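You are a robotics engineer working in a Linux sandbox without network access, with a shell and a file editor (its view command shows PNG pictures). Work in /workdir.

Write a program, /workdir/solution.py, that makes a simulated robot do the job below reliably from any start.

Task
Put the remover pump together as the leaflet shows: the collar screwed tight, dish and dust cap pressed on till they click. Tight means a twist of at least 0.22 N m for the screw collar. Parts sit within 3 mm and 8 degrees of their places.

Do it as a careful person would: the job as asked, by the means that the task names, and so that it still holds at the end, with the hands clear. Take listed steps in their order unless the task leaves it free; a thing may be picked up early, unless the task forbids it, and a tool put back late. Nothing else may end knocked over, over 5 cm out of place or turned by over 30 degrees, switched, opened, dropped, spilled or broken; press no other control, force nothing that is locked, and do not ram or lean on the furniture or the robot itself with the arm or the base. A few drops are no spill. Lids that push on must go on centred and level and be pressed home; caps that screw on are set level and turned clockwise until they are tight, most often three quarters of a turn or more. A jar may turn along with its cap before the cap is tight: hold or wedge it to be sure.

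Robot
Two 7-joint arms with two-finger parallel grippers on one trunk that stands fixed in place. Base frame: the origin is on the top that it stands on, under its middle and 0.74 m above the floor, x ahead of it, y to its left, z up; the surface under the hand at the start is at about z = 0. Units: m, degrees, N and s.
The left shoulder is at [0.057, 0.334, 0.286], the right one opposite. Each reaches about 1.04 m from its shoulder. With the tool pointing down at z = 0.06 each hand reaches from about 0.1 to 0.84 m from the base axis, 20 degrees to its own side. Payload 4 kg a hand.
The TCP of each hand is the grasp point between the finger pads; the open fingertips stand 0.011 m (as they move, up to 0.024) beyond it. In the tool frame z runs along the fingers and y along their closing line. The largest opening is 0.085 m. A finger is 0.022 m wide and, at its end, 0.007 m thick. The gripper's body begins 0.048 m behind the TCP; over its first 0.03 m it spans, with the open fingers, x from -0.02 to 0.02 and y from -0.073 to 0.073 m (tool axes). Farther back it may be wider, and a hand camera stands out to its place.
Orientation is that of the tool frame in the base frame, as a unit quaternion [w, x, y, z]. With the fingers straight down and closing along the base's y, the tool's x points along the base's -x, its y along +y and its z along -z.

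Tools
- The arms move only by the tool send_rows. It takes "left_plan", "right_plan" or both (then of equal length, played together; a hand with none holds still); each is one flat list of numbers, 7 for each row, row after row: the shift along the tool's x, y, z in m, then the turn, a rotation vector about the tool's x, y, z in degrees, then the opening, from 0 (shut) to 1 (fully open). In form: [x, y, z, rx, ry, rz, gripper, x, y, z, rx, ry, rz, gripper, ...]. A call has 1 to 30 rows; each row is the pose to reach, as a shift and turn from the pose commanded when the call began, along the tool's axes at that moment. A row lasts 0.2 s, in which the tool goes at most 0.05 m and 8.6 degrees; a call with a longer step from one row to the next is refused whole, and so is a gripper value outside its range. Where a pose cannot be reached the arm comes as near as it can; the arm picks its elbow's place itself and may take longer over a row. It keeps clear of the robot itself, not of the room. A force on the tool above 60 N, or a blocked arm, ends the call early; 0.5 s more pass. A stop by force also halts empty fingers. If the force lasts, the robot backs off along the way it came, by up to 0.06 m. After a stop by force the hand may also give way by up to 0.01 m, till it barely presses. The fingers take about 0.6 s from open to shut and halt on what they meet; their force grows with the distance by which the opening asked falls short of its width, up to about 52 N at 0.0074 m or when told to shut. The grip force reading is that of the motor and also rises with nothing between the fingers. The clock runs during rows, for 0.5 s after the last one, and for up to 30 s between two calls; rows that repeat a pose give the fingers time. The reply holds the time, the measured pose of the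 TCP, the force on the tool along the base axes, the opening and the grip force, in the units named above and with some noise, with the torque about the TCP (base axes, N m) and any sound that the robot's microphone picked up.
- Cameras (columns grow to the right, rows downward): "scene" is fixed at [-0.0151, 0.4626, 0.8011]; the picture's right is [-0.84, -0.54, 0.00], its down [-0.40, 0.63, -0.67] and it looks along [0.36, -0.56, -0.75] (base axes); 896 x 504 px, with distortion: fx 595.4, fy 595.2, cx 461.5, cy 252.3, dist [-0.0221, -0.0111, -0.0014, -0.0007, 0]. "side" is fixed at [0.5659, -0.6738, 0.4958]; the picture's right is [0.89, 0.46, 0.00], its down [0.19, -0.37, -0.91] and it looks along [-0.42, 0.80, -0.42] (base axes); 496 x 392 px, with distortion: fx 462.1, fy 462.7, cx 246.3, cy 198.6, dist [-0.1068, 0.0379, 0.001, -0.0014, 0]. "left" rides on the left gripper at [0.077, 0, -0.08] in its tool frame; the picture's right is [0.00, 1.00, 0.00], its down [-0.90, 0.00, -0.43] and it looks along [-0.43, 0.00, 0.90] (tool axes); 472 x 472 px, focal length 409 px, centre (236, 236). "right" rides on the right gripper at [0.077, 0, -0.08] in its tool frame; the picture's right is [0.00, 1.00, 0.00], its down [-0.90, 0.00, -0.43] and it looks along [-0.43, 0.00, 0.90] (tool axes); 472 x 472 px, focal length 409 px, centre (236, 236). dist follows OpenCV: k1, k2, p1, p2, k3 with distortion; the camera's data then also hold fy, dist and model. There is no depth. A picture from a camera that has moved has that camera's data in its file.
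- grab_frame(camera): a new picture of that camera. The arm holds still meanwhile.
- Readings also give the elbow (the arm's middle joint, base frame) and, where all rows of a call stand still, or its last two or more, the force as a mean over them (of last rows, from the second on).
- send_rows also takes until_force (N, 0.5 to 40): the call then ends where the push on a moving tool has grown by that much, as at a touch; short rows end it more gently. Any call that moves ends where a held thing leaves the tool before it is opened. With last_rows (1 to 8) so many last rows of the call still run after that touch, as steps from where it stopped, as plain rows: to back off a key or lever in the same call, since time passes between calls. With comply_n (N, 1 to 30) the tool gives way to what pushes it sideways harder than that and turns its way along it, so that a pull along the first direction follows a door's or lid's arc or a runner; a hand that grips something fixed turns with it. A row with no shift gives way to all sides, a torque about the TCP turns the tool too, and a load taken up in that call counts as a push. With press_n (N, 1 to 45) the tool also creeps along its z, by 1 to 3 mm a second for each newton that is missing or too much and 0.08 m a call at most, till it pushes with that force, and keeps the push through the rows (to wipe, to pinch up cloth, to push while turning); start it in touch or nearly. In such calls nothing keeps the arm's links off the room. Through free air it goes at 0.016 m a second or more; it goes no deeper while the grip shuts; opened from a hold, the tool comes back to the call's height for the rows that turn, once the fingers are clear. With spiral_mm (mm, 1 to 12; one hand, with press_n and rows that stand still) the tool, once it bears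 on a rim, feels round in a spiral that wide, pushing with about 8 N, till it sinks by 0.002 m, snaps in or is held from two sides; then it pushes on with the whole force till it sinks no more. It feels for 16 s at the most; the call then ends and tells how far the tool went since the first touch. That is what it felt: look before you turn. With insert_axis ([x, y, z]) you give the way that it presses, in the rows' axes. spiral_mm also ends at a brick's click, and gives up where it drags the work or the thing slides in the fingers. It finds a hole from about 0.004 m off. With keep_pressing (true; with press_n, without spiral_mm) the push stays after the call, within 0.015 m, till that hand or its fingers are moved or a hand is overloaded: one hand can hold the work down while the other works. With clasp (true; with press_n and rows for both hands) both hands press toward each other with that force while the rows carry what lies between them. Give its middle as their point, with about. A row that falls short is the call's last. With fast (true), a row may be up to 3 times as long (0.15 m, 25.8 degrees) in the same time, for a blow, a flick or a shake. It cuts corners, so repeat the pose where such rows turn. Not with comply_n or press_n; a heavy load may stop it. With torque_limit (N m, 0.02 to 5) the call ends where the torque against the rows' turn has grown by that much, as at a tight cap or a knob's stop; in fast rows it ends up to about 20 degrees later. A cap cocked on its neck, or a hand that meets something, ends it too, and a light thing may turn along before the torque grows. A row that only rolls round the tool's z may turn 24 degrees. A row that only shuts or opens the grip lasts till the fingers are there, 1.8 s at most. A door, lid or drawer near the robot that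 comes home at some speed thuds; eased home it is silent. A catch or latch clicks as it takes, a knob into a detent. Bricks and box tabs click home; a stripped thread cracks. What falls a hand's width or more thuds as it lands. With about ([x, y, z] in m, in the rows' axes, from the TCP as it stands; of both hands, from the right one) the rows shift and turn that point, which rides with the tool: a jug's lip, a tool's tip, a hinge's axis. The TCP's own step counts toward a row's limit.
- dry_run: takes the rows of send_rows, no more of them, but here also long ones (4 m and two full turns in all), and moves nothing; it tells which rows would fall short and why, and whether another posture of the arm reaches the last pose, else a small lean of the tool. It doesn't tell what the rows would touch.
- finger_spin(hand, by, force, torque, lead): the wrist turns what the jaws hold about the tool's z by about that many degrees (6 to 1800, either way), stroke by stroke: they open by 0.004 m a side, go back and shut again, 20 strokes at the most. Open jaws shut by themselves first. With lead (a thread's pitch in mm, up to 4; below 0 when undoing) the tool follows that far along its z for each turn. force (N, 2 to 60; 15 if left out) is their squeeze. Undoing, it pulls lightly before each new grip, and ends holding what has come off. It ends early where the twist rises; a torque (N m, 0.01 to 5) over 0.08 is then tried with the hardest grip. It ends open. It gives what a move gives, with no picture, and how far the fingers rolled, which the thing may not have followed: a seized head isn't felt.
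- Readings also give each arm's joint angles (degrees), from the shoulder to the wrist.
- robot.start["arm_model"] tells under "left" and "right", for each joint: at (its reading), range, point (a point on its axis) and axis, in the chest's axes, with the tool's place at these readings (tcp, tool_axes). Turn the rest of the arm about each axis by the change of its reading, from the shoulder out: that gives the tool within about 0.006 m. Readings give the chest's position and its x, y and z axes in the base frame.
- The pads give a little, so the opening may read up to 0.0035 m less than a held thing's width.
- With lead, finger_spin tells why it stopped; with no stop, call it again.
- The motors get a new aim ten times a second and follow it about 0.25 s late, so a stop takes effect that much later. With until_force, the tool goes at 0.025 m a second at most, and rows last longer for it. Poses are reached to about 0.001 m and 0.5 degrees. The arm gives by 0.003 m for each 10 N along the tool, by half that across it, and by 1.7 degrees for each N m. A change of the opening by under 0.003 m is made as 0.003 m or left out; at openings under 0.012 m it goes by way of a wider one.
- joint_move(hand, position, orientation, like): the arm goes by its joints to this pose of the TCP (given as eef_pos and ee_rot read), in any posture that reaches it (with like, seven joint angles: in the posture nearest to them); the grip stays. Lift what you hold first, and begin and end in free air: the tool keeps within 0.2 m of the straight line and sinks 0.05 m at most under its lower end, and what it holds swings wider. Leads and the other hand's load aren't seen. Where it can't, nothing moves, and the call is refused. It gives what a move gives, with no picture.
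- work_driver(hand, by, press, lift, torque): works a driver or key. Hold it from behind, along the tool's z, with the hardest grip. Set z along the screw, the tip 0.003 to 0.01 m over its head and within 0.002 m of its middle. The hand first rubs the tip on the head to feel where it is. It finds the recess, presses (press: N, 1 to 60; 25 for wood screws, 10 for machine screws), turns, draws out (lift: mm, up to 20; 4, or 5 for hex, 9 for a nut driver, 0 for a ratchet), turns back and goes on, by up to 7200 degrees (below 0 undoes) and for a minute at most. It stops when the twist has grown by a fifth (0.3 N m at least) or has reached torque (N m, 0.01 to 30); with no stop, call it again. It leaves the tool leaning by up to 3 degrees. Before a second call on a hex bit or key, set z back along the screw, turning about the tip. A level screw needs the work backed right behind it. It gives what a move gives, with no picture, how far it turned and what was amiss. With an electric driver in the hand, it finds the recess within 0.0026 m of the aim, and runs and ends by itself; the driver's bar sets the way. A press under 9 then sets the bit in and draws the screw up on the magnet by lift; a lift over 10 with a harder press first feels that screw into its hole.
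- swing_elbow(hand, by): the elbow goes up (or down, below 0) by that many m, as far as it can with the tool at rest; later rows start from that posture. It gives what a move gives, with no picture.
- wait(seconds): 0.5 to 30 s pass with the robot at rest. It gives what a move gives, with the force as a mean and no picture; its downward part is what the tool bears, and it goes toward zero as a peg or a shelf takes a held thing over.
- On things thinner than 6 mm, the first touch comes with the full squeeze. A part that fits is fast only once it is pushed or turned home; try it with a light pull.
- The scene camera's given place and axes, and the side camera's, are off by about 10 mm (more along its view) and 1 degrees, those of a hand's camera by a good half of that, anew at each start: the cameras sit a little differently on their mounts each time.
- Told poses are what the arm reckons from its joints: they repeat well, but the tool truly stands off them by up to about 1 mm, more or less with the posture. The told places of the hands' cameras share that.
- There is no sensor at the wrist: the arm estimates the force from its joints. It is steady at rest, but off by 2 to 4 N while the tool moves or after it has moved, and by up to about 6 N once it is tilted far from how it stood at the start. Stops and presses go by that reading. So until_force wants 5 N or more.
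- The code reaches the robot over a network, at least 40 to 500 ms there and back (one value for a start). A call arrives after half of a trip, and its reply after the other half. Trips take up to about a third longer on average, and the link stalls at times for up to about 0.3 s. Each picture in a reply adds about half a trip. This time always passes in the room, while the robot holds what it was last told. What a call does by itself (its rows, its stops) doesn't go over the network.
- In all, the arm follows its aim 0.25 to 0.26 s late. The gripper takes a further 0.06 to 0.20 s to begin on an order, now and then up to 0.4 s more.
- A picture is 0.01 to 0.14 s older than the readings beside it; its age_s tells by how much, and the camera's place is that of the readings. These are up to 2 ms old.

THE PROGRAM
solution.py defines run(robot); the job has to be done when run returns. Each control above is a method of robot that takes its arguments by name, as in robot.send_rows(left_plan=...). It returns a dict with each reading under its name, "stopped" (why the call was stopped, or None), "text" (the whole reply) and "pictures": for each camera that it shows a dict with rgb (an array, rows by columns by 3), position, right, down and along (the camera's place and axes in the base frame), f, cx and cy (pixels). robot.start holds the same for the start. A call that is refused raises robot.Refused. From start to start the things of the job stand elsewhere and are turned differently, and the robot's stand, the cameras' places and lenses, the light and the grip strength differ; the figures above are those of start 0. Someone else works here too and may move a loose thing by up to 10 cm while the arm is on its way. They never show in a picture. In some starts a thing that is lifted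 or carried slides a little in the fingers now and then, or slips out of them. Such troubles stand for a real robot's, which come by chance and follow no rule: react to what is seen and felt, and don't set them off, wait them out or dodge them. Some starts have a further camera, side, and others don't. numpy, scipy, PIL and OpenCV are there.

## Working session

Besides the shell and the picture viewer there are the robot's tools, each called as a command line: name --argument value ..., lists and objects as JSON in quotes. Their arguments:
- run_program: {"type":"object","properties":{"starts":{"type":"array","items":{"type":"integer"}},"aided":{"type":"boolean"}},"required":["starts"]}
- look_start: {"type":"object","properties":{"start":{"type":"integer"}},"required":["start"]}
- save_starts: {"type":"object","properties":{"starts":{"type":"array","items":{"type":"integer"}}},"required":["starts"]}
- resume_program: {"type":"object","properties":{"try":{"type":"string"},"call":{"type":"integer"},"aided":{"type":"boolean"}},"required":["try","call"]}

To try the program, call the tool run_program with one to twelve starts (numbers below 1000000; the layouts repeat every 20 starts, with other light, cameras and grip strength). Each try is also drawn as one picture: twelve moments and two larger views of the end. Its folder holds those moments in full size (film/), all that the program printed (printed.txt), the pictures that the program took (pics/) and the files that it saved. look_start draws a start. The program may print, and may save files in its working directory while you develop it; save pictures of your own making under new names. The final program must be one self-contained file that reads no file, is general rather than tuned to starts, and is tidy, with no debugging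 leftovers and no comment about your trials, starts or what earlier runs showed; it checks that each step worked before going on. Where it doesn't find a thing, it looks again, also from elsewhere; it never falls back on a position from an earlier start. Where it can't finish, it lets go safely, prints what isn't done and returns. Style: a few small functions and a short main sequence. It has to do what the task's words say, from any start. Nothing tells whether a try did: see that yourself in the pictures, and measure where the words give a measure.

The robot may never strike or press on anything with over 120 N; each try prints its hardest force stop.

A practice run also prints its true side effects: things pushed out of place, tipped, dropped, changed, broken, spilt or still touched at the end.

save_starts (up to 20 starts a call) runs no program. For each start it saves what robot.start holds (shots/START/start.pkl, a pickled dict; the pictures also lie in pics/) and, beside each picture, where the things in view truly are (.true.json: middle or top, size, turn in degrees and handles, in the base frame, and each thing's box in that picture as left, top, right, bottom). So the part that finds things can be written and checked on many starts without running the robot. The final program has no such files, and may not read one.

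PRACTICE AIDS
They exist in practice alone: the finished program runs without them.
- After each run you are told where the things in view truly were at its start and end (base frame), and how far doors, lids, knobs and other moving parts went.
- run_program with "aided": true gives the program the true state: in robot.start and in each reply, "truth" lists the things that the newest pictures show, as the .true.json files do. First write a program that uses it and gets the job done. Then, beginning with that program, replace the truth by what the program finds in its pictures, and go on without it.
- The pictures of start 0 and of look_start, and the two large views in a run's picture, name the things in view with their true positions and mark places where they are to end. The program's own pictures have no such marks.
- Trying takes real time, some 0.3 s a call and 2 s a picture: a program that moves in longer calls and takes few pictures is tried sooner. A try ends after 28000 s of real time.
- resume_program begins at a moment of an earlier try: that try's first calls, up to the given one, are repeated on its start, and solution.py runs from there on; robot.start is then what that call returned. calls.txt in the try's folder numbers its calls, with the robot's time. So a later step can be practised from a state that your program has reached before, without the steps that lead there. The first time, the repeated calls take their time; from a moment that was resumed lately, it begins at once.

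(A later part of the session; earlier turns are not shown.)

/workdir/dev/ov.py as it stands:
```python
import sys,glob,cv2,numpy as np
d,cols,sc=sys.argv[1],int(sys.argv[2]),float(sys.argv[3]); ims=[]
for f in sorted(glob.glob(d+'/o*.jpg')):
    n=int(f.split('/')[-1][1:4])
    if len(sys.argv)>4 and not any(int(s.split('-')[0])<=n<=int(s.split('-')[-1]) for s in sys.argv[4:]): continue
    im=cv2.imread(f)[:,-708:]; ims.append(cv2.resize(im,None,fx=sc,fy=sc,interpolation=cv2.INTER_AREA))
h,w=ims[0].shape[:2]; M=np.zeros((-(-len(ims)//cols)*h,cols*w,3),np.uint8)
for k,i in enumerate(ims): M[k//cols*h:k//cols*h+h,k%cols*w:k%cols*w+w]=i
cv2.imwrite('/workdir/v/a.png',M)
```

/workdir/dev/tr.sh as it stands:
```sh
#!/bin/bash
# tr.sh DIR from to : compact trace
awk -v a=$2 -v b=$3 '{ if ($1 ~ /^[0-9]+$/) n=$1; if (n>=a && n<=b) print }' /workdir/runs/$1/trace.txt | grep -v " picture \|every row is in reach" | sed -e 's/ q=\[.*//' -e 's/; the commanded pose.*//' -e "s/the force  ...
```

run_program --starts '[46,56,57,61,64,65,68,72,73,74,75,78]' --aided true

```text
start 46: the program ran to its end; ended at 713 s after 319 calls; force stops 0; side effects: none; picture: runs/026_start46/film.png
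truly, at the start (base frame, m): neck seal middle [0.214, 0.128, 0.02], turned -97.0 degrees; pump barrel middle [0.379, 0.064, 0.011], turned -111.0 degrees; coil spring middle [0.347, 0.029, 0.006], turned -97.0 degrees; pump plunger middle [0.24, 0.246, 0.026], turned 104.0 degrees; screw collar middle [0.375, 0.139, 0.015], turned -138.0 degrees; pump dish middle [0.19, -0.05, 0.018], turned -97.0 degrees; dust cap middle [0.215, -0.173, 0.03], turned -118.0 degrees; remover pump leaflet middle [0.51, 0.002, 0.133], turned -97.0 degrees; wrapping paper pack middle [0.582, 0.426, 0.016], turned -94.0 degrees; ribbon reel middle [0.497, -0.319, 0.015], turned -7.0 degrees; pump bottle middle [0.282, 0.029, 0.051], turned -97.0 degrees; small work board middle [0.243, 0.034, 0.037], turned -97.0 degrees; ribbon reel middle [0.441, -0.443, 0.015], turned -7.0 degrees
truly, at the end (base frame, m): neck seal middle [0.283, 0.037, 0.09], turned -102.0 degrees; pump barrel middle [0.282, 0.038, 0.06], turned -170.0 degrees; pump plunger middle [0.283, 0.038, 0.11], turned 100.0 degrees; screw collar middle [0.283, 0.037, 0.092], turned -155.0 degrees; pump dish middle [0.283, 0.038, 0.125], turned -104.0 degrees; dust cap middle [0.283, 0.037, 0.117], turned -119.0 degrees; purple shorts middle [0.293, 0.581, 0.038], its own corners (two of the hem, then the upper outer ends) [[0.277, 0.537, 0.005], [0.408, 0.53, 0.005], [0.419, 0.634, 0.01], [0.275, 0.677, 0.006]], the middle of its top edge [0.371, 0.592, 0.005], 18% lying open; washing tub middle [0.315, 0.585, 0.043], turned -7.0 degrees; hand towel middle [0.12, -0.852, 0.15], its own corners [[-0.032, -1.052, 0.142], [-0.023, -1.052, 0.148], [-0.019, -1.055, 0.154], [-0.024, -1.036, 0.16]], 26% lying open; ribbon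 reel middle [0.441, -0.443, 0.015], turned -7.0 degrees
[245] Trouble with the dish: it is not where it was
[319] The pump is assembled.

start 56: the program ran to its end; ended at 514 s after 269 calls; force stops 0; side effects: none; picture: runs/026_start56/film.png
truly, at the start (base frame, m): neck seal middle [0.251, 0.131, 0.02], turned -88.0 degrees; pump barrel middle [0.387, -0.142, 0.019], turned -31.0 degrees; coil spring middle [0.283, 0.008, 0.024], turned 13.0 degrees; pump plunger middle [0.279, 0.307, 0.016], turned -84.0 degrees; screw collar middle [0.396, -0.022, 0.022], turned 111.0 degrees; pump dish middle [0.256, -0.049, 0.018], turned -88.0 degrees; dust cap middle [0.297, -0.177, 0.03], turned 95.0 degrees; remover pump leaflet middle [0.554, 0.106, 0.133], turned -86.0 degrees; pump bottle middle [0.334, 0.044, 0.051], turned -88.0 degrees; small work board middle [0.294, 0.043, 0.037], turned -88.0 degrees; ribbon reel middle [0.602, -0.265, 0.015], turned 2.0 degrees; ribbon reel middle [0.567, -0.397, 0.015], turned 2.0 degrees
truly, at the end (base frame, m): neck seal middle [0.332, 0.053, 0.09], turned -85.0 degrees; pump barrel middle [0.332, 0.054, 0.06], turned -113.0 degrees; coil spring middle [0.333, 0.053, 0.08], turned 59.0 degrees; pump plunger middle [0.332, 0.054, 0.11], turned -47.0 degrees; screw collar middle [0.332, 0.053, 0.092], turned 97.0 degrees; pump dish middle [0.332, 0.054, 0.125], turned -83.0 degrees; dust cap middle [0.332, 0.053, 0.117], turned 95.0 degrees; hand towel middle [0.315, -0.852, 0.15], its own corners [[0.198, -1.073, 0.142], [0.206, -1.072, 0.148], [0.211, -1.075, 0.154], [0.203, -1.057, 0.16]], 26% lying open; purple shorts middle [0.257, 0.59, 0.038], its own corners (two of the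 hem, then the upper outer ends) [[0.248, 0.544, 0.005], [0.378, 0.559, 0.005], [0.372, 0.663, 0.01], [0.223, 0.682, 0.006]], the middle of its top edge [0.331, 0.614, 0.005], 18% lying open; washing tub middle [0.277, 0.597, 0.043], turned 2.0 degrees; wrapping paper pack middle [0.567, 0.484, 0.016], turned -85.0 degrees
[269] The pump is assembled.

start 57: the program ran to its end; ended at 582 s after 296 calls; force stops 0; side effects: none; picture: runs/026_start57/film.png
truly, at the start (base frame, m): neck seal middle [0.188, 0.067, 0.02], turned -95.0 degrees; pump barrel middle [0.341, 0.002, 0.011], turned 148.0 degrees; coil spring middle [0.335, 0.094, 0.007], turned -99.0 degrees; pump plunger middle [0.275, 0.237, 0.006], turned 37.0 degrees; screw collar middle [0.288, -0.115, 0.025], turned -30.0 degrees; pump dish middle [0.165, -0.296, 0.008], turned 81.0 degrees; dust cap middle [0.262, -0.199, 0.03], turned 37.0 degrees; remover pump leaflet middle [0.49, -0.048, 0.133], turned -95.0 degrees; pump bottle middle [0.261, -0.029, 0.051], turned -95.0 degrees; wrapping paper pack middle [0.544, 0.379, 0.016], turned -92.0 degrees; ribbon reel middle [0.489, -0.369, 0.015], turned -5.0 degrees; small work board middle [0.221, -0.026, 0.037], turned -95.0 degrees
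truly, at the end (base frame, m): neck seal middle [0.268, -0.032, 0.09], turned -108.0 degrees; pump barrel middle [0.267, -0.032, 0.06], turned 60.0 degrees; coil spring middle [0.267, -0.031, 0.08], turned -22.0 degrees; pump plunger middle [0.267, -0.032, 0.11], turned -150.0 degrees; screw collar middle [0.267, -0.032, 0.092], turned -51.0 degrees; dust cap middle [0.267, -0.032, 0.117], turned 37.0 degrees; purple shorts middle [0.249, 0.522, 0.038], its own corners (two of the hem, then the upper outer ends) [[0.235, 0.478, 0.005], [0.366, 0.476, 0.005], [0.372, 0.58, 0.01], [0.226, 0.618, 0.006]], the middle of its top edge [0.326, 0.536, 0.005], 18% lying open; washing tub middle [0.27, 0.527, 0.043], turned -5.0 degrees; ribbon reel middle [0.439, -0.495, 0.015], turned -5.0 degrees; hand towel middle [0.135, -0.917, 0.15], its own corners [[-0.008, -1.123, 0.142], [0.0, -1.122, 0.148], [0.005, -1.126, 0.154], [-0.001, -1.107, 0.16]], 26% lying open
[296] The pump is assembled.

start 61: the program ran to its end; ended at 659 s after 340 calls; force stops 0; side effects: none; picture: runs/026_start61/film.png
truly, at the start (base frame, m): neck seal middle [0.243, 0.163, 0.02], turned -84.0 degrees; pump barrel middle [0.405, 0.122, 0.015], turned 47.0 degrees; coil spring middle [0.297, 0.127, 0.024], turned -141.0 degrees; pump plunger middle [0.27, 0.345, 0.016], turned 125.0 degrees; screw collar middle [0.412, -0.034, 0.02], turned -146.0 degrees; pump dish middle [0.259, -0.016, 0.018], turned -84.0 degrees; dust cap middle [0.328, -0.04, 0.03], turned -23.0 degrees; remover pump leaflet middle [0.56, 0.106, 0.133], turned -84.0 degrees; pump bottle middle [0.332, 0.082, 0.051], turned -84.0 degrees; small work board middle [0.292, 0.078, 0.037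], turned -84.0 degrees; ribbon reel middle [0.619, -0.21, 0.015], turned 6.0 degrees; wrapping paper pack middle [0.536, 0.535, 0.016], turned -81.0 degrees
truly, at the end (base frame, m): neck seal middle [0.292, 0.076, 0.09], turned -79.0 degrees; pump barrel middle [0.291, 0.076, 0.06], turned -153.0 degrees; pump plunger middle [0.291, 0.076, 0.11], turned 145.0 degrees; screw collar middle [0.292, 0.076, 0.092], turned -143.0 degrees; pump dish middle [0.259, -0.016, 0.018], turned -84.0 degrees; dust cap middle [0.328, -0.04, 0.03], turned -23.0 degrees; hand towel middle [0.37, -0.814, 0.15], its own corners [[0.267, -1.042, 0.142], [0.275, -1.04, 0.148], [0.28, -1.043, 0.154], [0.271, -1.025, 0.16]], 26% lying open; purple shorts middle [0.219, 0.622, 0.038], its own corners (two of the hem, then the upper outer ends) [[0.214, 0.575, 0.005], [0.343, 0.598, 0.005], [0.33, 0.702, 0.01], [0.18, 0.712, 0.006]], the middle of its top edge [0.292, 0.65, 0.005], 18% lying open; washing tub middle [0.239, 0.63, 0.043], turned 6.0 degrees; wrapping paper pack middle [0.536, 0.535, 0.016], turned -81.0 degrees
[218] Trouble with the collar: it does not sit on the bottle
[244] Trouble with the collar: the bottle is not where it was
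[251] Trouble with the collar: the bottle is not to be seen
[258] Trouble with the collar: the bottle is not to be seen
[265] Trouble with the collar: the bottle is not to be seen
[272] Trouble with the collar: the bottle is not to be seen
[279] Trouble with the collar: the bottle is not to be seen
[286] Trouble with the collar: the bottle is not to be seen
[296] Trouble with the collar: the bottle is not to be seen
[303] Trouble with the collar: the bottle is not to be seen
[310] Trouble with the collar: the bottle is not to be seen
[317] Trouble with the collar: the bottle is not to be seen
[324] Trouble with the collar: the bottle is not to be seen
[331] Trouble with the collar: the bottle is not to be seen
[340] Not done: collar, dish, cap

start 64: the program ran to its end; ended at 473 s after 272 calls; force stops 0; side effects: none; picture: runs/026_start64/film.png
truly, at the start (base frame, m): neck seal middle [0.284, 0.041, 0.02], turned -92.0 degrees; pump barrel middle [0.377, -0.207, 0.021], turned -24.0 degrees; coil spring middle [0.431, -0.006, 0.014], turned -41.0 degrees; pump plunger middle [0.287, -0.168, 0.026], turned -94.0 degrees; screw collar middle [0.366, 0.085, 0.025], turned 101.0 degrees; pump dish middle [0.29, -0.041, 0.018], turned 64.0 degrees; dust cap middle [0.446, -0.097, 0.02], turned 161.0 degrees; pump bottle middle [0.361, -0.052, 0.051], turned -92.0 degrees; remover pump leaflet middle [0.591, -0.058, 0.133], turned -92.0 degrees; small work board middle [0.321, -0.05, 0.037], turned -92.0 degrees; ribbon reel middle [0.607, -0.379, 0.015], turned -2.0 degrees
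truly, at the end (base frame, m): neck seal middle [0.366, -0.061, 0.09], turned -125.0 degrees; pump barrel middle [0.366, -0.061, 0.06], turned -164.0 degrees; coil spring middle [0.367, -0.061, 0.08], turned -97.0 degrees; pump plunger middle [0.366, -0.061, 0.11], turned -123.0 degrees; screw collar middle [0.366, -0.061, 0.092], turned 63.0 degrees; pump dish middle [0.366, -0.061, 0.125], turned 62.0 degrees; dust cap middle [0.366, -0.061, 0.117], turned 161.0 degrees; purple shorts middle [0.322, 0.498, 0.038], its own corners (two of the hem, then the upper outer ends) [[0.31, 0.453, 0.005], [0.441, 0.459, 0.005], [0.442, 0.563, 0.01], [0.295, 0.593, 0.006]], the middle of its top edge [0.398, 0.517, 0.005], 18% lying open; washing tub middle [0.343, 0.504, 0.043], turned -2.0 degrees; hand towel middle [0.28, -0.944, 0.15], its own corners [[0.147, -1.157, 0.142], [0.155, -1.156, 0.148], [0.16, -1.159, 0.154], [0.153, -1.141, 0.16]], 26% lying open; ribbon reel middle [0.563, -0.508, 0.015], turned -2.0 degrees
[272] The pump is assembled.

start 65: the program ran to its end; ended at 514 s after 292 calls; force stops 1, the hardest at 60 N; side effects: none; picture: runs/026_start65/film.png
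truly, at the start (base frame, m): neck seal middle [0.202, 0.08, 0.02], turned -93.0 degrees; pump barrel middle [0.249, 0.175, 0.024], turned -105.0 degrees; coil spring middle [0.354, 0.07, 0.014], turned 99.0 degrees; pump plunger middle [0.325, 0.248, 0.016], turned 72.0 degrees; screw collar middle [0.217, -0.107, 0.025], turned 51.0 degrees; pump dish middle [0.186, -0.202, 0.018], turned -70.0 degrees; dust cap middle [0.259, -0.209, 0.03], turned 148.0 degrees; remover pump leaflet middle [0.494, 0.001, 0.133], turned -95.0 degrees; pump bottle middle [0.277, -0.015, 0.051], turned -93.0 degrees; small work board middle [0.237, -0.012, 0.037], turned -93.0 degrees; ribbon reel middle [0.513, -0.349, 0.015], turned -3.0 degrees; ribbon reel middle [0.466, -0.476, 0.015], turned -3.0 degrees
truly, at the end (base frame, m): neck seal middle [0.284, -0.018, 0.09], turned -99.0 degrees; pump barrel middle [0.284, -0.019, 0.06], turned 141.0 degrees; coil spring middle [0.283, -0.02, 0.08], turned 81.0 degrees; pump plunger middle [0.283, -0.019, 0.11], turned 67.0 degrees; screw collar middle [0.283, -0.018, 0.092], turned 35.0 degrees; pump dish middle [0.283, -0.019, 0.125], turned -66.0 degrees; dust cap middle [0.283, -0.018, 0.117], turned 148.0 degrees; purple shorts middle [0.253, 0.536, 0.038], its own corners (two of the hem, then the upper outer ends) [[0.24, 0.492, 0.005], [0.371, 0.493, 0.005], [0.374, 0.598, 0.01], [0.228, 0.631, 0.006]], the middle of its top edge [0.329, 0.552, 0.005], 18% lying open; washing tub middle [0.274, 0.541, 0.043], turned -3.0 degrees; hand towel middle [0.171, -0.905, 0.15], its own corners [[0.033, -1.114, 0.142], [0.041, -1.113, 0.148], [0.046, -1.116, 0.154], [0.04, -1.098, 0.16]], 26% lying open; ribbon reel middle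 [0.466, -0.476, 0.015], turned -3.0 degrees
[216] Trouble with the dish: the fingers missed it
[292] The pump is assembled.

start 68: the program ran to its end; ended at 623 s after 311 calls; force stops 0; side effects: none; picture: runs/026_start68/film.png
truly, at the start (base frame, m): neck seal middle [0.197, 0.15, 0.02], turned -96.0 degrees; pump barrel middle [0.278, 0.266, 0.02], turned -69.0 degrees; coil spring middle [0.281, 0.197, 0.024], turned 40.0 degrees; pump plunger middle [0.226, 0.315, 0.006], turned -174.0 degrees; screw collar middle [0.249, -0.015, 0.025], turned 171.0 degrees; pump dish middle [0.212, -0.195, 0.008], turned 2.0 degrees; dust cap middle [0.201, -0.082, 0.03], turned -118.0 degrees; remover pump leaflet middle [0.457, 0.016, 0.133], turned -99.0 degrees; pump bottle middle [0.267, 0.052, 0.051], turned -96.0 degrees; wrapping paper pack middle [0.563, 0.452, 0.016], turned -93.0 degrees; small work board middle [0.227, 0.056, 0.037], turned -96.0 degrees; purple shorts middle [0.272, 0.603, 0.038], its own corners (two of the hem, then the upper outer ends) [[0.256, 0.56, 0.005], [0.387, 0.554, 0.005], [0.397, 0.658, 0.01], [0.252, 0.7, 0.006]], the middle of its top edge [0.349, 0.615, 0.005], 18% lying open; washing tub middle [0.293, 0.608, 0.043], turned -6.0 degrees; ribbon reel middle [0.485, -0.294, 0.015], turned -6.0 degrees
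truly, at the end (base frame, m): neck seal middle [0.273, 0.052, 0.09], turned -109.0 degrees; pump barrel middle [0.272, 0.051, 0.06], turned -43.0 degrees; coil spring middle [0.271, 0.051, 0.08], turned 25.0 degrees; pump plunger middle [0.272, 0.051, 0.11], turned 95.0 degrees; screw collar middle [0.273, 0.052, 0.092], turned 151.0 degrees; pump dish middle [0.272, 0.051, 0.125], turned 2.0 degrees; dust cap middle [0.273, 0.052, 0.117], turned -118.0 degrees; purple shorts middle [0.272, 0.603, 0.038], its own corners (two of the hem, then the upper outer ends) [[0.256, 0.56, 0.005], [0.387, 0.554, 0.005], [0.397, 0.658, 0.01], [0.252, 0.7, 0.006]], the middle of its top edge [0.349, 0.615, 0.005], 18% lying open; washing tub middle [0.293, 0.608, 0.043], turned -6.0 degrees; hand towel middle [0.114, -0.831, 0.15], its own corners [[-0.035, -1.033, 0.142], [-0.026, -1.032, 0.148], [-0.022, -1.036, 0.154], [-0.027, -1.017, 0.16]], 26% lying open; ribbon reel middle [0.431, -0.419, 0.015], turned -6.0 degrees
[311] The pump is assembled.

start 72: the program ran to its end; ended at 548 s after 299 calls; force stops 0; side effects: none; picture: runs/026_start72/film.png
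truly, at the start (base frame, m): neck seal middle [0.246, 0.009, 0.02], turned -96.0 degrees; pump barrel middle [0.377, -0.006, 0.016], turned 106.0 degrees; coil spring middle [0.291, 0.054, 0.024], turned 152.0 degrees; pump plunger middle [0.261, 0.16, 0.016], turned -170.0 degrees; screw collar middle [0.325, -0.166, 0.025], turned 83.0 degrees; pump dish middle [0.242, -0.06, 0.018], turned -167.0 degrees; dust cap middle [0.385, -0.21, 0.02], turned -15.0 degrees; remover pump leaflet middle [0.545, -0.123, 0.133], turned -96.0 degrees; pump bottle middle [0.316, -0.089, 0.051], turned -96.0 degrees; small work board middle [0.276, -0.085, 0.037], turned -96.0 degrees; ribbon reel middle [0.533, -0.436, 0.015], turned -6.0 degrees
truly, at the end (base frame, m): neck seal middle [0.326, -0.094, 0.09], turned -108.0 degrees; pump barrel middle [0.325, -0.095, 0.06], turned 164.0 degrees; coil spring middle [0.326, -0.095, 0.08], turned 153.0 degrees; pump plunger middle [0.325, -0.095, 0.11], turned -174.0 degrees; screw collar middle [0.325, -0.095, 0.092], turned 67.0 degrees; pump dish middle [0.325, -0.095, 0.126], turned -157.0 degrees; dust cap middle [0.325, -0.095, 0.117], turned -15.0 degrees; purple shorts middle [0.322, 0.462, 0.038], its own corners (two of the hem, then the upper outer ends) [[0.306, 0.418, 0.005], [0.437, 0.413, 0.005], [0.447, 0.516, 0.01], [0.303, 0.558, 0.006]], the middle of its top edge [0.4, 0.474, 0.005], 18% lying open; washing tub middle [0.343, 0.466, 0.043], turned -6.0 degrees; ribbon reel middle [0.478, -0.561, 0.015], turned -6.0 degrees; hand towel middle [0.16, -0.972, 0.15], its own corners [[0.01, -1.173, 0.142], [0.019, -1.173, 0.148], [0.023, -1.176, 0.154], [0.018, -1.157, 0.16]], 26% lying open; ribbon reel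 middle [0.533, -0.436, 0.015], turned -6.0 degrees
[221] Trouble with the dish: it is not where it was
[299] The pump is assembled.

start 73: the program ran to its end; ended at 676 s after 362 calls; force stops 0; side effects: none; picture: runs/026_start73/film.png
truly, at the start (base frame, m): neck seal middle [0.183, 0.057, 0.02], turned -96.0 degrees; pump barrel middle [0.289, 0.026, 0.019], turned -59.0 degrees; coil spring middle [0.202, -0.026, 0.024], turned 18.0 degrees; pump plunger middle [0.21, 0.221, 0.016], turned -134.0 degrees; screw collar middle [0.299, -0.132, 0.024], turned 151.0 degrees; pump dish middle [0.225, -0.3, 0.008], turned -2.0 degrees; dust cap middle [0.207, -0.164, 0.03], turned -162.0 degrees; remover pump leaflet middle [0.462, -0.06, 0.133], turned -101.0 degrees; pump bottle middle [0.254, -0.04, 0.051], turned -96.0 degrees; ribbon reel middle [0.475, -0.385, 0.015], turned -6.0 degrees; wrapping paper pack middle [0.546, 0.362, 0.016], turned -93.0 degrees; ribbon reel middle [0.423, -0.51, 0.015], turned -6.0 degrees
truly, at the end (base frame, m): neck seal middle [0.253, -0.035, 0.09], turned -95.0 degrees; pump barrel middle [0.287, 0.029, 0.019], turned -59.0 degrees; coil spring middle [0.201, -0.024, 0.024], turned 18.0 degrees; pump plunger middle [0.21, 0.221, 0.016], turned -134.0 degrees; screw collar middle [0.299, -0.129, 0.023], turned 151.0 degrees; pump dish middle [0.225, -0.3, 0.008], turned -2.0 degrees; dust cap middle [0.207, -0.162, 0.03], turned -162.0 degrees; purple shorts middle [0.254, 0.511, 0.038], its own corners (two of the hem, then the upper outer ends) [[0.239, 0.467, 0.005], [0.37, 0.463, 0.005], [0.378, 0.567, 0.01], [0.234, 0.607, 0.006]], the middle of its top edge [0.331, 0.524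, 0.005], 18% lying open; washing tub middle [0.275, 0.515, 0.043], turned -6.0 degrees; ribbon reel middle [0.423, -0.51, 0.015], turned -6.0 degrees; hand towel middle [0.109, -0.925, 0.15], its own corners [[-0.038, -1.128, 0.142], [-0.03, -1.128, 0.148], [-0.025, -1.131, 0.154], [-0.031, -1.112, 0.16]], 26% lying open; ribbon reel middle [0.475, -0.385, 0.015], turned -6.0 degrees
[66] Trouble with the barrel: something is in the way
[86] Trouble with the barrel: something is in the way
[106] Trouble with the barrel: something is in the way
[129] Trouble with the barrel: something is in the way
[149] Trouble with the barrel: something is in the way
[169] Trouble with the barrel: something is in the way
[192] Trouble with the barrel: something is in the way
[212] Trouble with the barrel: something is in the way
[232] Trouble with the barrel: something is in the way
[258] Trouble with the barrel: something is in the way
[278] Trouble with the barrel: something is in the way
[298] Trouble with the barrel: something is in the way
[318] Trouble with the barrel: something is in the way
[338] Trouble with the barrel: something is in the way
[361] Trouble with the barrel: something is in the way
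[362] Not done: barrel, spring, plunger, collar, dish, cap

start 74: the program ran to its end; ended at 591 s after 280 calls; force stops 0; side effects: none; picture: runs/026_start74/film.png
truly, at the start (base frame, m): neck seal middle [0.241, 0.093, 0.02], turned -91.0 degrees; pump barrel middle [0.406, 0.161, 0.011], turned 12.0 degrees; coil spring middle [0.369, 0.205, 0.024], turned 166.0 degrees; pump plunger middle [0.278, 0.269, 0.016], turned 33.0 degrees; screw collar middle [0.397, -0.003, 0.015], turned 102.0 degrees; pump dish middle [0.302, -0.224, 0.018], turned 166.0 degrees; dust cap middle [0.347, -0.159, 0.03], turned -170.0 degrees; remover pump leaflet middle [0.549, -0.004, 0.133], turned -91.0 degrees; ribbon reel middle [0.567, -0.325, 0.015], turned -1.0 degrees; pump bottle middle [0.319, 0.001, 0.051], turned -91.0 degrees; ribbon reel middle [0.524, -0.454, 0.015], turned -1.0 degrees; small work board middle [0.279, 0.002, 0.037], turned -91.0 degrees; wrapping paper pack middle [0.579, 0.425, 0.016], turned -88.0 degrees
truly, at the end (base frame, m): neck seal middle [0.323, 0.008, 0.09], turned -98.0 degrees; pump barrel middle [0.323, 0.008, 0.06], turned 27.0 degrees; coil spring middle [0.323, 0.008, 0.08], turned 146.0 degrees; pump plunger middle [0.323, 0.008, 0.11], turned 28.0 degrees; screw collar middle [0.322, 0.008, 0.092], turned 87.0 degrees; pump dish middle [0.323, 0.008, 0.125], turned 173.0 degrees; dust cap middle [0.322, 0.008, 0.117], turned -169.0 degrees; purple shorts middle [0.276, 0.551, 0.038], its own corners (two of the hem, then the upper outer ends) [[0.264, 0.506, 0.005], [0.395, 0.512, 0.005], [0.396, 0.616, 0.01], [0.248, 0.645, 0.006]], the middle of its top edge [0.352, 0.569, 0.005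], 18% lying open; washing tub middle [0.297, 0.557, 0.043], turned -1.0 degrees; hand towel middle [0.243, -0.892, 0.15], its own corners [[0.112, -1.106, 0.142], [0.121, -1.105, 0.148], [0.125, -1.108, 0.154], [0.118, -1.09, 0.16]], 26% lying open; ribbon reel middle [0.524, -0.454, 0.015], turned -1.0 degrees
[280] The pump is assembled.

start 75: the program ran to its end; ended at 473 s after 271 calls; force stops 0; side effects: none; picture: runs/026_start75/film.png
truly, at the start (base frame, m): neck seal middle [0.284, 0.163, 0.02], turned -92.0 degrees; pump barrel middle [0.418, 0.241, 0.015], turned 123.0 degrees; coil spring middle [0.326, -0.027, 0.024], turned 59.0 degrees; pump plunger middle [0.346, 0.296, 0.026], turned -108.0 degrees; screw collar middle [0.434, 0.034, 0.015], turned 35.0 degrees; pump dish middle [0.351, -0.191, 0.008], turned 111.0 degrees; dust cap middle [0.289, -0.13, 0.03], turned 4.0 degrees; remover pump leaflet middle [0.59, 0.064, 0.133], turned -92.0 degrees; pump bottle middle [0.361, 0.071, 0.051], turned -92.0 degrees; ribbon reel middle [0.605, -0.257, 0.015], turned -2.0 degrees; wrapping paper pack middle [0.624, 0.493, 0.016], turned -89.0 degrees; small work board middle [0.321, 0.072, 0.037], turned -92.0 degrees; ribbon reel middle [0.561, -0.386, 0.015], turned -2.0 degrees
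truly, at the end (base frame, m): neck seal middle [0.368, 0.069, 0.09], turned -99.0 degrees; pump barrel middle [0.367, 0.069, 0.06], turned -7.0 degrees; coil spring middle [0.367, 0.068, 0.08], turned 59.0 degrees; pump plunger middle [0.367, 0.068, 0.11], turned -107.0 degrees; screw collar middle [0.367, 0.068, 0.092], turned 18.0 degrees; pump dish middle [0.367, 0.068, 0.125], turned 111.0 degrees; dust cap middle [0.367, 0.068, 0.117], turned 5.0 degrees; hand towel middle [0.277, -0.821, 0.15], its own corners [[0.144, -1.034, 0.142], [0.152, -1.033, 0.148], [0.157, -1.036, 0.154], [0.15, -1.018, 0.16]], 26% lying open; purple shorts middle [0.323, 0.621, 0.038], its own corners (two of the hem, then the upper outer ends) [[0.31, 0.576, 0.005], [0.441, 0.581, 0.005], [0.443, 0.685, 0.01], [0.296, 0.715, 0.006]], the middle of its top edge [0.399, 0.639, 0.005], 18% lying open; washing tub middle [0.343, 0.627, 0.043], turned -2.0 degrees
[271] The pump is assembled.

start 78: the program ran to its end; ended at 493 s after 282 calls; force stops 0; side effects: none; picture: runs/026_start78/film.png
truly, at the start (base frame, m): neck seal middle [0.32, 0.154, 0.02], turned -96.0 degrees; pump barrel middle [0.477, -0.026, 0.011], turned -4.0 degrees; coil spring middle [0.384, -0.092, 0.024], turned 68.0 degrees; pump plunger middle [0.457, 0.276, 0.026], turned -93.0 degrees; screw collar middle [0.387, -0.025, 0.025], turned 41.0 degrees; pump dish middle [0.3, -0.025, 0.018], turned -96.0 degrees; dust cap middle [0.317, -0.142, 0.03], turned -50.0 degrees; pump bottle middle [0.39, 0.057, 0.051], turned -96.0 degrees; ribbon reel middle [0.612, -0.288, 0.015], turned -6.0 degrees; remover pump leaflet middle [0.619, 0.033, 0.133], turned -96.0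 degrees; ribbon reel middle [0.559, -0.413, 0.015], turned -6.0 degrees; small work board middle [0.351, 0.061, 0.037], turned -96.0 degrees
truly, at the end (base frame, m): neck seal middle [0.401, 0.054, 0.09], turned -102.0 degrees; pump barrel middle [0.401, 0.053, 0.06], turned -161.0 degrees; coil spring middle [0.401, 0.053, 0.08], turned 52.0 degrees; pump plunger middle [0.401, 0.053, 0.11], turned -98.0 degrees; screw collar middle [0.401, 0.053, 0.092], turned 27.0 degrees; pump dish middle [0.401, 0.053, 0.125], turned -89.0 degrees; dust cap middle [0.401, 0.053, 0.117], turned -55.0 degrees; hand towel middle [0.245, -0.828, 0.15], its own corners [[0.097, -1.03, 0.142], [0.106, -1.03, 0.148], [0.11, -1.034, 0.154], [0.105, -1.015, 0.16]], 26% lying open; purple shorts middle [0.391, 0.608, 0.038], its own corners (two of the hem, then the upper outer ends) [[0.376, 0.564, 0.005], [0.507, 0.56, 0.005], [0.515, 0.664, 0.01], [0.371, 0.704, 0.006]], the middle of its top edge [0.468, 0.621, 0.005], 18% lying open; washing tub middle [0.412, 0.612, 0.043], turned -6.0 degrees
[282] The pump is assembled.
```

```bash
cd /workdir && cat > dev/t <<'EOF'
#!/bin/bash
/workdir/dev/tr.sh $1 $2 $3 300 | sed -e 's/ M=\[[^]]*\]//' -e 's/, / /g' -e "s/'press_n'/pn/" -e 's/stopped in row [0-9]* ([a-z]* hand)//' | cut -c1-${4:-170}
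EOF
chmod +x dev/t; dev/t 026_start61 196 252 | grep -v "measure \(board\|leaflet\|cap\|dish\)"; echo; dev/t 026_start73 60 66
```

```text
196 r p=[330.7 87.5 121.5] F=[2.2 -0.4 9.7] w=42.2/47.1  
197 r p=[330.6 87.4 121.6] F=[1.5 -0.5 4.5] w=42.2/46.4  
198 r p=[329.0 86.0 119.8] F=[-0.3 0.1 1.4] w=62.9/0.0  
199 r p=[328.4 85.2 120.8] F=[-0.3 0.3 0.8] w=62.9/0.0  
200 r p=[328.6 85.5 120.9] F=[0.2 0.5 0.4] w=62.9/0.1  
## sight bottle [328.1 86.2 10.7] tilt 0.0 moved [-1.1 0.4 -0.0] agr 0.36  err=[-0.9 0.2 0.2] tt=0 
## sight collar [329.2 86.2 77.6] tilt 0.7 moved [0.0 0.3 -0.2] agr 0.62  err=[0.3 0.3 0.0] tt=0 k=0 ev=[0.57]
202 r p=[327.4 86.2 120.5] F=[0.5 0.1 -0.1] w=62.9/0.1  
203 r p=[327.5 86.0 121.7] F=[1.7 0.6 2.2] w=42.2/46.6  
204 r p=[327.7 86.5 120.9] F=[-0.8 -5.5 42.7] w=42.2/46.9 {pn: 44} 
205 r p=[327.6 87.2 120.7] F=[0.7 -3.1 44.3] w=42.2/46.8 {pn: 44 'torque_limit': 0.45} 
206 r p=[327.2 88.2 120.3] F=[0.0 -2.2 44.0] w=42.2/46.8 {pn: 44 'torque_limit': 0.45} 
207 r p=[327.6 88.7 120.1] F=[0.8 -0.7 45.5] w=42.2/47.3 {pn: 44 'torque_limit': 0.45} 
208 r p=[328.6 89.3 119.9] F=[1.2 -0.4 43.1] w=42.2/46.9 {pn: 44 'torque_limit': 0.45} 
209 r p=[328.9 89.3 119.6] F=[-0.4 -2.1 43.9] w=42.2/46.1 {pn: 44 'torque_limit': 0.45} 
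210 r p=[329.9 88.9 120.0] F=[0.8 -0.3 3.0] w=42.2/46.7 {pn: 44 'torque_limit': 0.45} [': the torque grew by the amount asked
211 r p=[329.9 90.0 119.7] F=[-1.3 -8.9 43.3] w=42.2/46.4 {pn: 44} 
212 r p=[327.7 92.2 120.0] F=[-0.7 -1.6 2.8] w=42.2/47.0 {pn: 44 'torque_limit': 0.45} [': the torque grew by the amount asked
213 r p=[328.4 91.3 119.6] F=[0.7 0.0 0.1] w=61.5/0.2  
214 r p=[327.8 91.1 165.7] F=[0.5 -0.5 -0.3] w=61.5/0.1  
215 r p=[327.8 86.2 165.1] F=[0.1 0.6 -0.3] w=61.5/0.1  
217 r p=[280.2 49.4 164.6] F=[0.7 0.1 0.7] w=61.5/0.1  
## sight bottle [325.4 89.5 10.7] tilt 0.0 moved [-2.7 3.2 -0.0] agr 0.20  err=[-1.6 -1.5 0.2] tt=0 
## sight collar [327.8 91.2 77.3] tilt 0.3 moved [-0.2 5.0 0.1] agr 0.68  err=[0.7 0.2 0.7] tt=0 k=0 ev=[0.57 0.57]
## PRINT Trouble with the collar: it does not sit on the bottle
219 r p=[298.2 -620.1 338.2] F=[0.6 -0.3 0.1] w=61.5/0.0  
220 l p=[269.9 318.9 264.4] F=[-1.5 1.3 -0.3] w=50.0/0.1  
221 l p=[270.3 319.4 264.1] F=[-1.3 0.3 -0.8] w=85.3/0.0  
223 l p=[300.3 189.8 264.8] F=[-0.9 2.0 -0.5] w=85.3/0.1  
225 l p=[261.1 60.9 265.0] F=[0.3 0.7 -0.8] w=85.3/0.1  
227 l p=[299.7 621.5 338.6] F=[-1.5 -0.9 1.3] w=85.3/0.2  
228 r p=[270.2 -319.0 265.8] F=[0.0 -1.7 -0.4] w=61.5/0.0  
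229 r p=[270.5 -319.6 265.9] F=[0.2 -1.2 -1.0] w=85.3/0.0  
231 r p=[300.9 -190.9 264.5] F=[0.5 -0.7 -0.9] w=85.3/0.1  
233 r p=[259.6 -60.3 265.9] F=[-0.3 -1.7 -1.7] w=85.3/0.1  
## measure bottle [325.3 89.8 10.7] tilt 0.0 moved [-0.1 0.4 -0.0] agr 0.30  err=[-1.7 -1.2 0.2] tt=0 
## measure collar [326.6 91.4 77.8] tilt 0.2 moved [-1.2 0.2 0.5] agr 0.72  err=[-0.3 0.4 1.2] tt=0 
## best pick 432 right cost 0.0 strain 0.1 span 0.52 [-0.0 0.0 0.0 -119.0 -31.0] gaps [11 22 32 10 10 22 31 9 28 52 54] 0 0.8s
236 r p=[327.6 91.7 236.1] F=[-0.2 -1.1 1.1] w=59.2/0.1  
## measure collar [327.4 91.4 77.8] tilt 0.2 moved [0.8 0.1 -0.0] agr 0.68  err=[0.5 0.4 1.2] tt=0 
238 r p=[327.0 91.5 152.6] F=[0.6 0.0 1.0] w=59.2/0.1 {uf: 9} 
## measure collar [328.0 91.9 77.8] tilt 0.2 moved [0.5 0.5 -0.0] agr 0.59  err=[1.0 0.9 1.2] tt=0 
## take collar [327.6 91.5 77.8] tilt 0.2 moved [-0.4 -0.4 -0.0] agr 0.65  err=[0.7 0.5 1.2] tt=0 
240 r p=[328.0 91.9 107.1] F=[-0.4 -0.6 2.4] w=59.2/0.1 {uf: 9} 
241 r p=[328.0 92.2 107.6] F=[-0.8 -0.3 2.4] w=46.2/36.3  
## best line_up 24 right cost 0.0 strain 0.0 span 0.54 [0.0 -0.0 0.0 -119.0 -31.0] gaps [99 99 99 99 82 97 99 99 99 99 99] None 0.0s
243 r p=[325.7 90.0 165.8] F=[-0.5 0.1 0.0] w=46.2/36.7  
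## sight bottle [324.6 89.0 10.7] tilt 0.0 moved [-0.7 -0.8 0.0] agr 0.09  err=[-0.4 -1.0 -56.8] tt=0 
## sight collar [325.6 89.7 134.9] tilt 1.1 moved [0.3 0.2 -1.1] agr 0.47  err=[0.5 0.4 0.3] tt=0 k=0 ev=[0.35 0.19 0.23 0.33 0.16 0.21]
## PRINT Trouble with the collar: the bottle is not where it was
245 r p=[299.5 -620.3 338.7] F=[-0.8 0.7 0.4] w=46.2/36.8  
246 r p=[301.4 -150.0 265.2] F=[-0.3 -0.3 -1.0] w=46.2/36.4  
248 r p=[329.7 -29.2 265.8] F=[-1.6 -1.7 -1.6] w=46.2/36.6  
250 r p=[299.6 89.8 264.4] F=[0.0 -1.6 -1.7] w=46.2/36.6  
## search bottle 1.2s NOT FOUND
## PRINT Trouble with the collar: the bottle is not to be seen
252 r p=[298.6 -620.2 340.6] F=[0.3 0.8 -0.8] w=46.2/36.9  

## best pick 66 right cost 9.2 strain 0.1 span 0.47 [5.0 20.0 0.0 -147.0 -46.0] gaps [10 12 13 9 0 0 0 0 21 24 24] 90 0.1s
61 r p=[327.4 5.0 163.2] F=[-1.5 -0.2 -0.4] w=31.9/0.1  
## measure barrel [323.7 49.8 8.0] tilt 75.5 moved [-0.1 -0.2 -0.7] agr 0.64  err=[0.1 -0.5 -0.1] tt=76 
63 r p=[297.9 11.1 82.7] F=[0.7 0.6 0.7] w=31.9/0.0 {uf: 9} 
## measure barrel [323.9 50.1 8.0] tilt 75.6 moved [0.2 0.3 -0.0] agr 0.63  err=[0.3 -0.1 -0.2] tt=76 
## take barrel [323.3 49.7 7.5] tilt 75.6 moved [-0.6 -0.4 -0.5] agr 0.67  err=[-0.4 -0.4 -0.7] tt=76 
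65 r p=[293.0 11.8 67.1] F=[1.6 -2.7 -0.6] w=31.6/0.1 {uf: 9} [": FORCE
66 r p=[325.1 6.2 163.1] F=[1.9 0.6 -0.4] w=31.9/0.1  
## PRINT Trouble with the barrel: something is in the way
```

```bash
cd /workdir && dev/t 026_start65 209 216; grep -n "stopped.*\(60\|limit\|above\)" runs/026_start65/trace.txt | grep -v torque_limit | cut -c1-420; for s in 46 56 57 64 65 68 72 74 75 78; do echo $s $(grep -h "heard" runs/026_start$s/trace.txt | sed -e 's/ t=.*F=\[[^ ]* [^ ]* / F/' -e 's/\] M=.*w=[^ ]*//' -e 's/q=.*//'); done
```

```text
209 l p=[233.4 -169.4 161.0] F=[1.8 -0.8 0.6] w=50.8/0.1  ['stops so far: 1 the hardest at 60 N']
## measure dish [187.2 -205.0 15.9] tilt 18.9 moved [3.1 0.3 -0.7] agr 0.51  err=[1.9 -1.3 5.0] tt=0 
211 l p=[203.6 -188.0 84.5] F=[1.4 -1.9 0.2] w=50.8/0.0 {uf: 9} ['stops so far: 1 the hardest at 60 N']
## measure dish [184.3 -204.9 16.8] tilt 17.9 moved [-2.9 0.2 0.9] agr 0.37  err=[-0.9 -1.4 6.0] tt=0 
## take dish [183.9 -204.1 16.6] tilt 17.3 moved [-0.4 0.8 -0.2] agr 0.45  err=[-1.2 -1.0 5.8] tt=0 
213 l p=[191.6 -199.7 42.9] F=[1.6 0.4 0.2] w=50.8/0.1 {uf: 9} ['stops so far: 1 the hardest at 60 N']
214 l p=[191.3 -199.4 43.4] F=[1.7 0.5 -0.1] w=31.3/0.1  ['stops so far: 1 the hardest at 60 N']
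215 l p=[190.6 -200.3 43.5] F=[2.1 -0.6 -0.5] w=51.2/0.0  ['stops so far: 1 the hardest at 60 N']
216 l p=[232.4 -168.6 161.7] F=[1.9 -1.4 0.5] w=51.2/0.1  ['stops so far: 1 the hardest at 60 N']
## PRINT Trouble with the dish: the fingers missed it
46 285 r F26.3 {'press_n': 25} ['heard: snap'] 310 l F21.9 {'press_n': 24} ['heard: snap']
56 228 r F23.2 {'press_n': 24} ['heard: snap'] 260 l F25.8 {'press_n': 24} ['heard: snap']
57 261 l F24.4 {'press_n': 24} ['heard: snap'] 284 l F23.1 {'press_n': 24} ['heard: snap']
64 226 l F21.5 {'press_n': 24} ['heard: snap'] 259 l F26.1 {'press_n': 25} ['heard: snap']
65 258 l F22.0 {'press_n': 24} ['heard: snap' 'stops so far: 1 the hardest at 60 N'] 283 l F23.8 {'press_n': 24} ['heard: snap' 'stops so far: 1 the hardest at 60 N']
68 270 l F25.6 {'press_n': 25} ['heard: snap'] 302 l F26.3 {'press_n': 25} ['heard: snap']
72 269 l F43.1 {'press_n': 45} ['heard: snap'] 290 r F23.3 {'press_n': 24} ['heard: snap']
74 249 l F43.6 {'press_n': 45} ['heard: snap'] 271 l F22.8 {'press_n': 24} ['heard: snap']
75 234 l F23.6 {'press_n': 24} ['heard: snap'] 259 l F23.5 {'press_n': 24} ['heard: snap']
78 235 l F24.7 {'press_n': 25} ['heard: snap'] 269 l F24.9 {'press_n': 25} ['heard: snap']
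```

```bash
cd /workdir && grep -m1 -B8 -A3 "stops so far" runs/026_start65/trace.txt | sed 's/ q=.*//' | cut -c1-260; grep "search dish" runs/026_start65/trace.txt; python3 dev/ov.py runs/026_start73 2 0.7 62-64; cp v/a.png v/b.png; python3 dev/ov.py runs/026_start65 2 0.7 210-212; cp v/a.png v/c.png;  python3 - <<'EOF'
import cv2,numpy as np
a=cv2.imread('/workdir/v/b.png');b=cv2.imread('/workdir/v/c.png');c=cv2.imread('/workdir/runs/026_start61/o218_collar.jpg'); c=cv2.resize(c,(a.shape[1],a.shape[1]//2))
cv2.imwrite('/workdir/v/a.png',np.vstack([a,b,c]))
EOF
```

```text
## sight bottle [280.4, -16.4, 10.8] tilt 0.0 moved [1.0, -0.6, 0.0] agr 0.47  err=[0.4, -0.4, 0.3] true_tilt=0 
## sight collar [280.3, -16.0, 77.7] tilt 0.7 moved [0.9, -0.3, -0.1] agr 0.60  err=[0.2, -0.2, 0.1] true_tilt=0 k=0 ev=[0.6]
192 l t=344.3 p=[280.2 -16.7 121.2] F=[0.6 1.1 -0.1] M=[-0.24 0.22 -0.03] w=62.9/0.0  
193 l t=346.1 p=[280.3 -16.4 121.2] F=[0.7 1.4 0.3] M=[-0.29 0.19 -0.01] w=41.2/45.7  
194 l t=348.4 p=[281.2 -15.8 120.5] F=[-2.4 1.6 44.4] M=[-0.04 0.41 -0.01] w=41.2/46.0 {'press_n': 44} 
195 l t=350.4 p=[281.5 -16.1 120.2] F=[-1.5 1.6 43.7] M=[0.13 0.51 -0.03] w=41.2/46.0 {'press_n': 44 'torque_limit': 0.45} 
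196 l t=352.8 p=[281.8 -16.3 119.8] F=[-0.8 1.7 43.7] M=[0.02 0.33 0.02] w=41.2/46.1 {'press_n': 44 'torque_limit': 0.45} 
197 l t=354.7 p=[282.1 -16.3 119.7] F=[-1.3 0.8 41.8] M=[0.2 0.21 0.05] w=41.2/45.8 {'press_n': 44 'torque_limit': 0.45} 
198 l t=355.6 p=[282.0 -16.1 119.9] F=[1.3 -0.6 0.6] M=[-0.02 0.34 -0.1] w=41.2/45.7 {'press_n': 44 'torque_limit': 0.45} ['stops so far: 1 the hardest at 60 N' 'stopped in row 2 (left hand): the force on the tool passed its limit at 60 N (the readings are fro
199 l t=357.0 p=[282.6 -16.3 120.1] F=[0.9 -0.2 1.8] M=[0.01 0.23 0.09] w=41.2/45.3 {'press_n': 44 'torque_limit': 0.45} ['stops so far: 1 the hardest at 60 N' 'stopped in row 4 (left hand): the torque grew by the amount asked; the commanded pose is now the me
200 l t=359.4 p=[283.0 -16.7 119.8] F=[-3.9 3.5 44.1] M=[0.28 0.29 0.1] w=41.2/45.8 {'press_n': 44} ['stops so far: 1 the hardest at 60 N']
201 l t=360.4 p=[283.4 -17.1 120.1] F=[0.9 -0.1 2.1] M=[-0.06 0.25 0.11] w=41.2/46.2 {'press_n': 44 'torque_limit': 0.45} ['stops so far: 1 the hardest at 60 N' 'stopped in row 3 (left hand): the torque grew by the amount asked; the commanded pose is now the m
## search dish 2.5s [184.1, -205.4, 16.6] tilt 23 agr 0.67  err=[0.4, -1.7, 5.5] true_tilt=0
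## search dish 2.2s [184.8, -211.5, 10.0] tilt 0 agr 0.67  err=[-0.2, -0.5, -0.5] true_tilt=0
```

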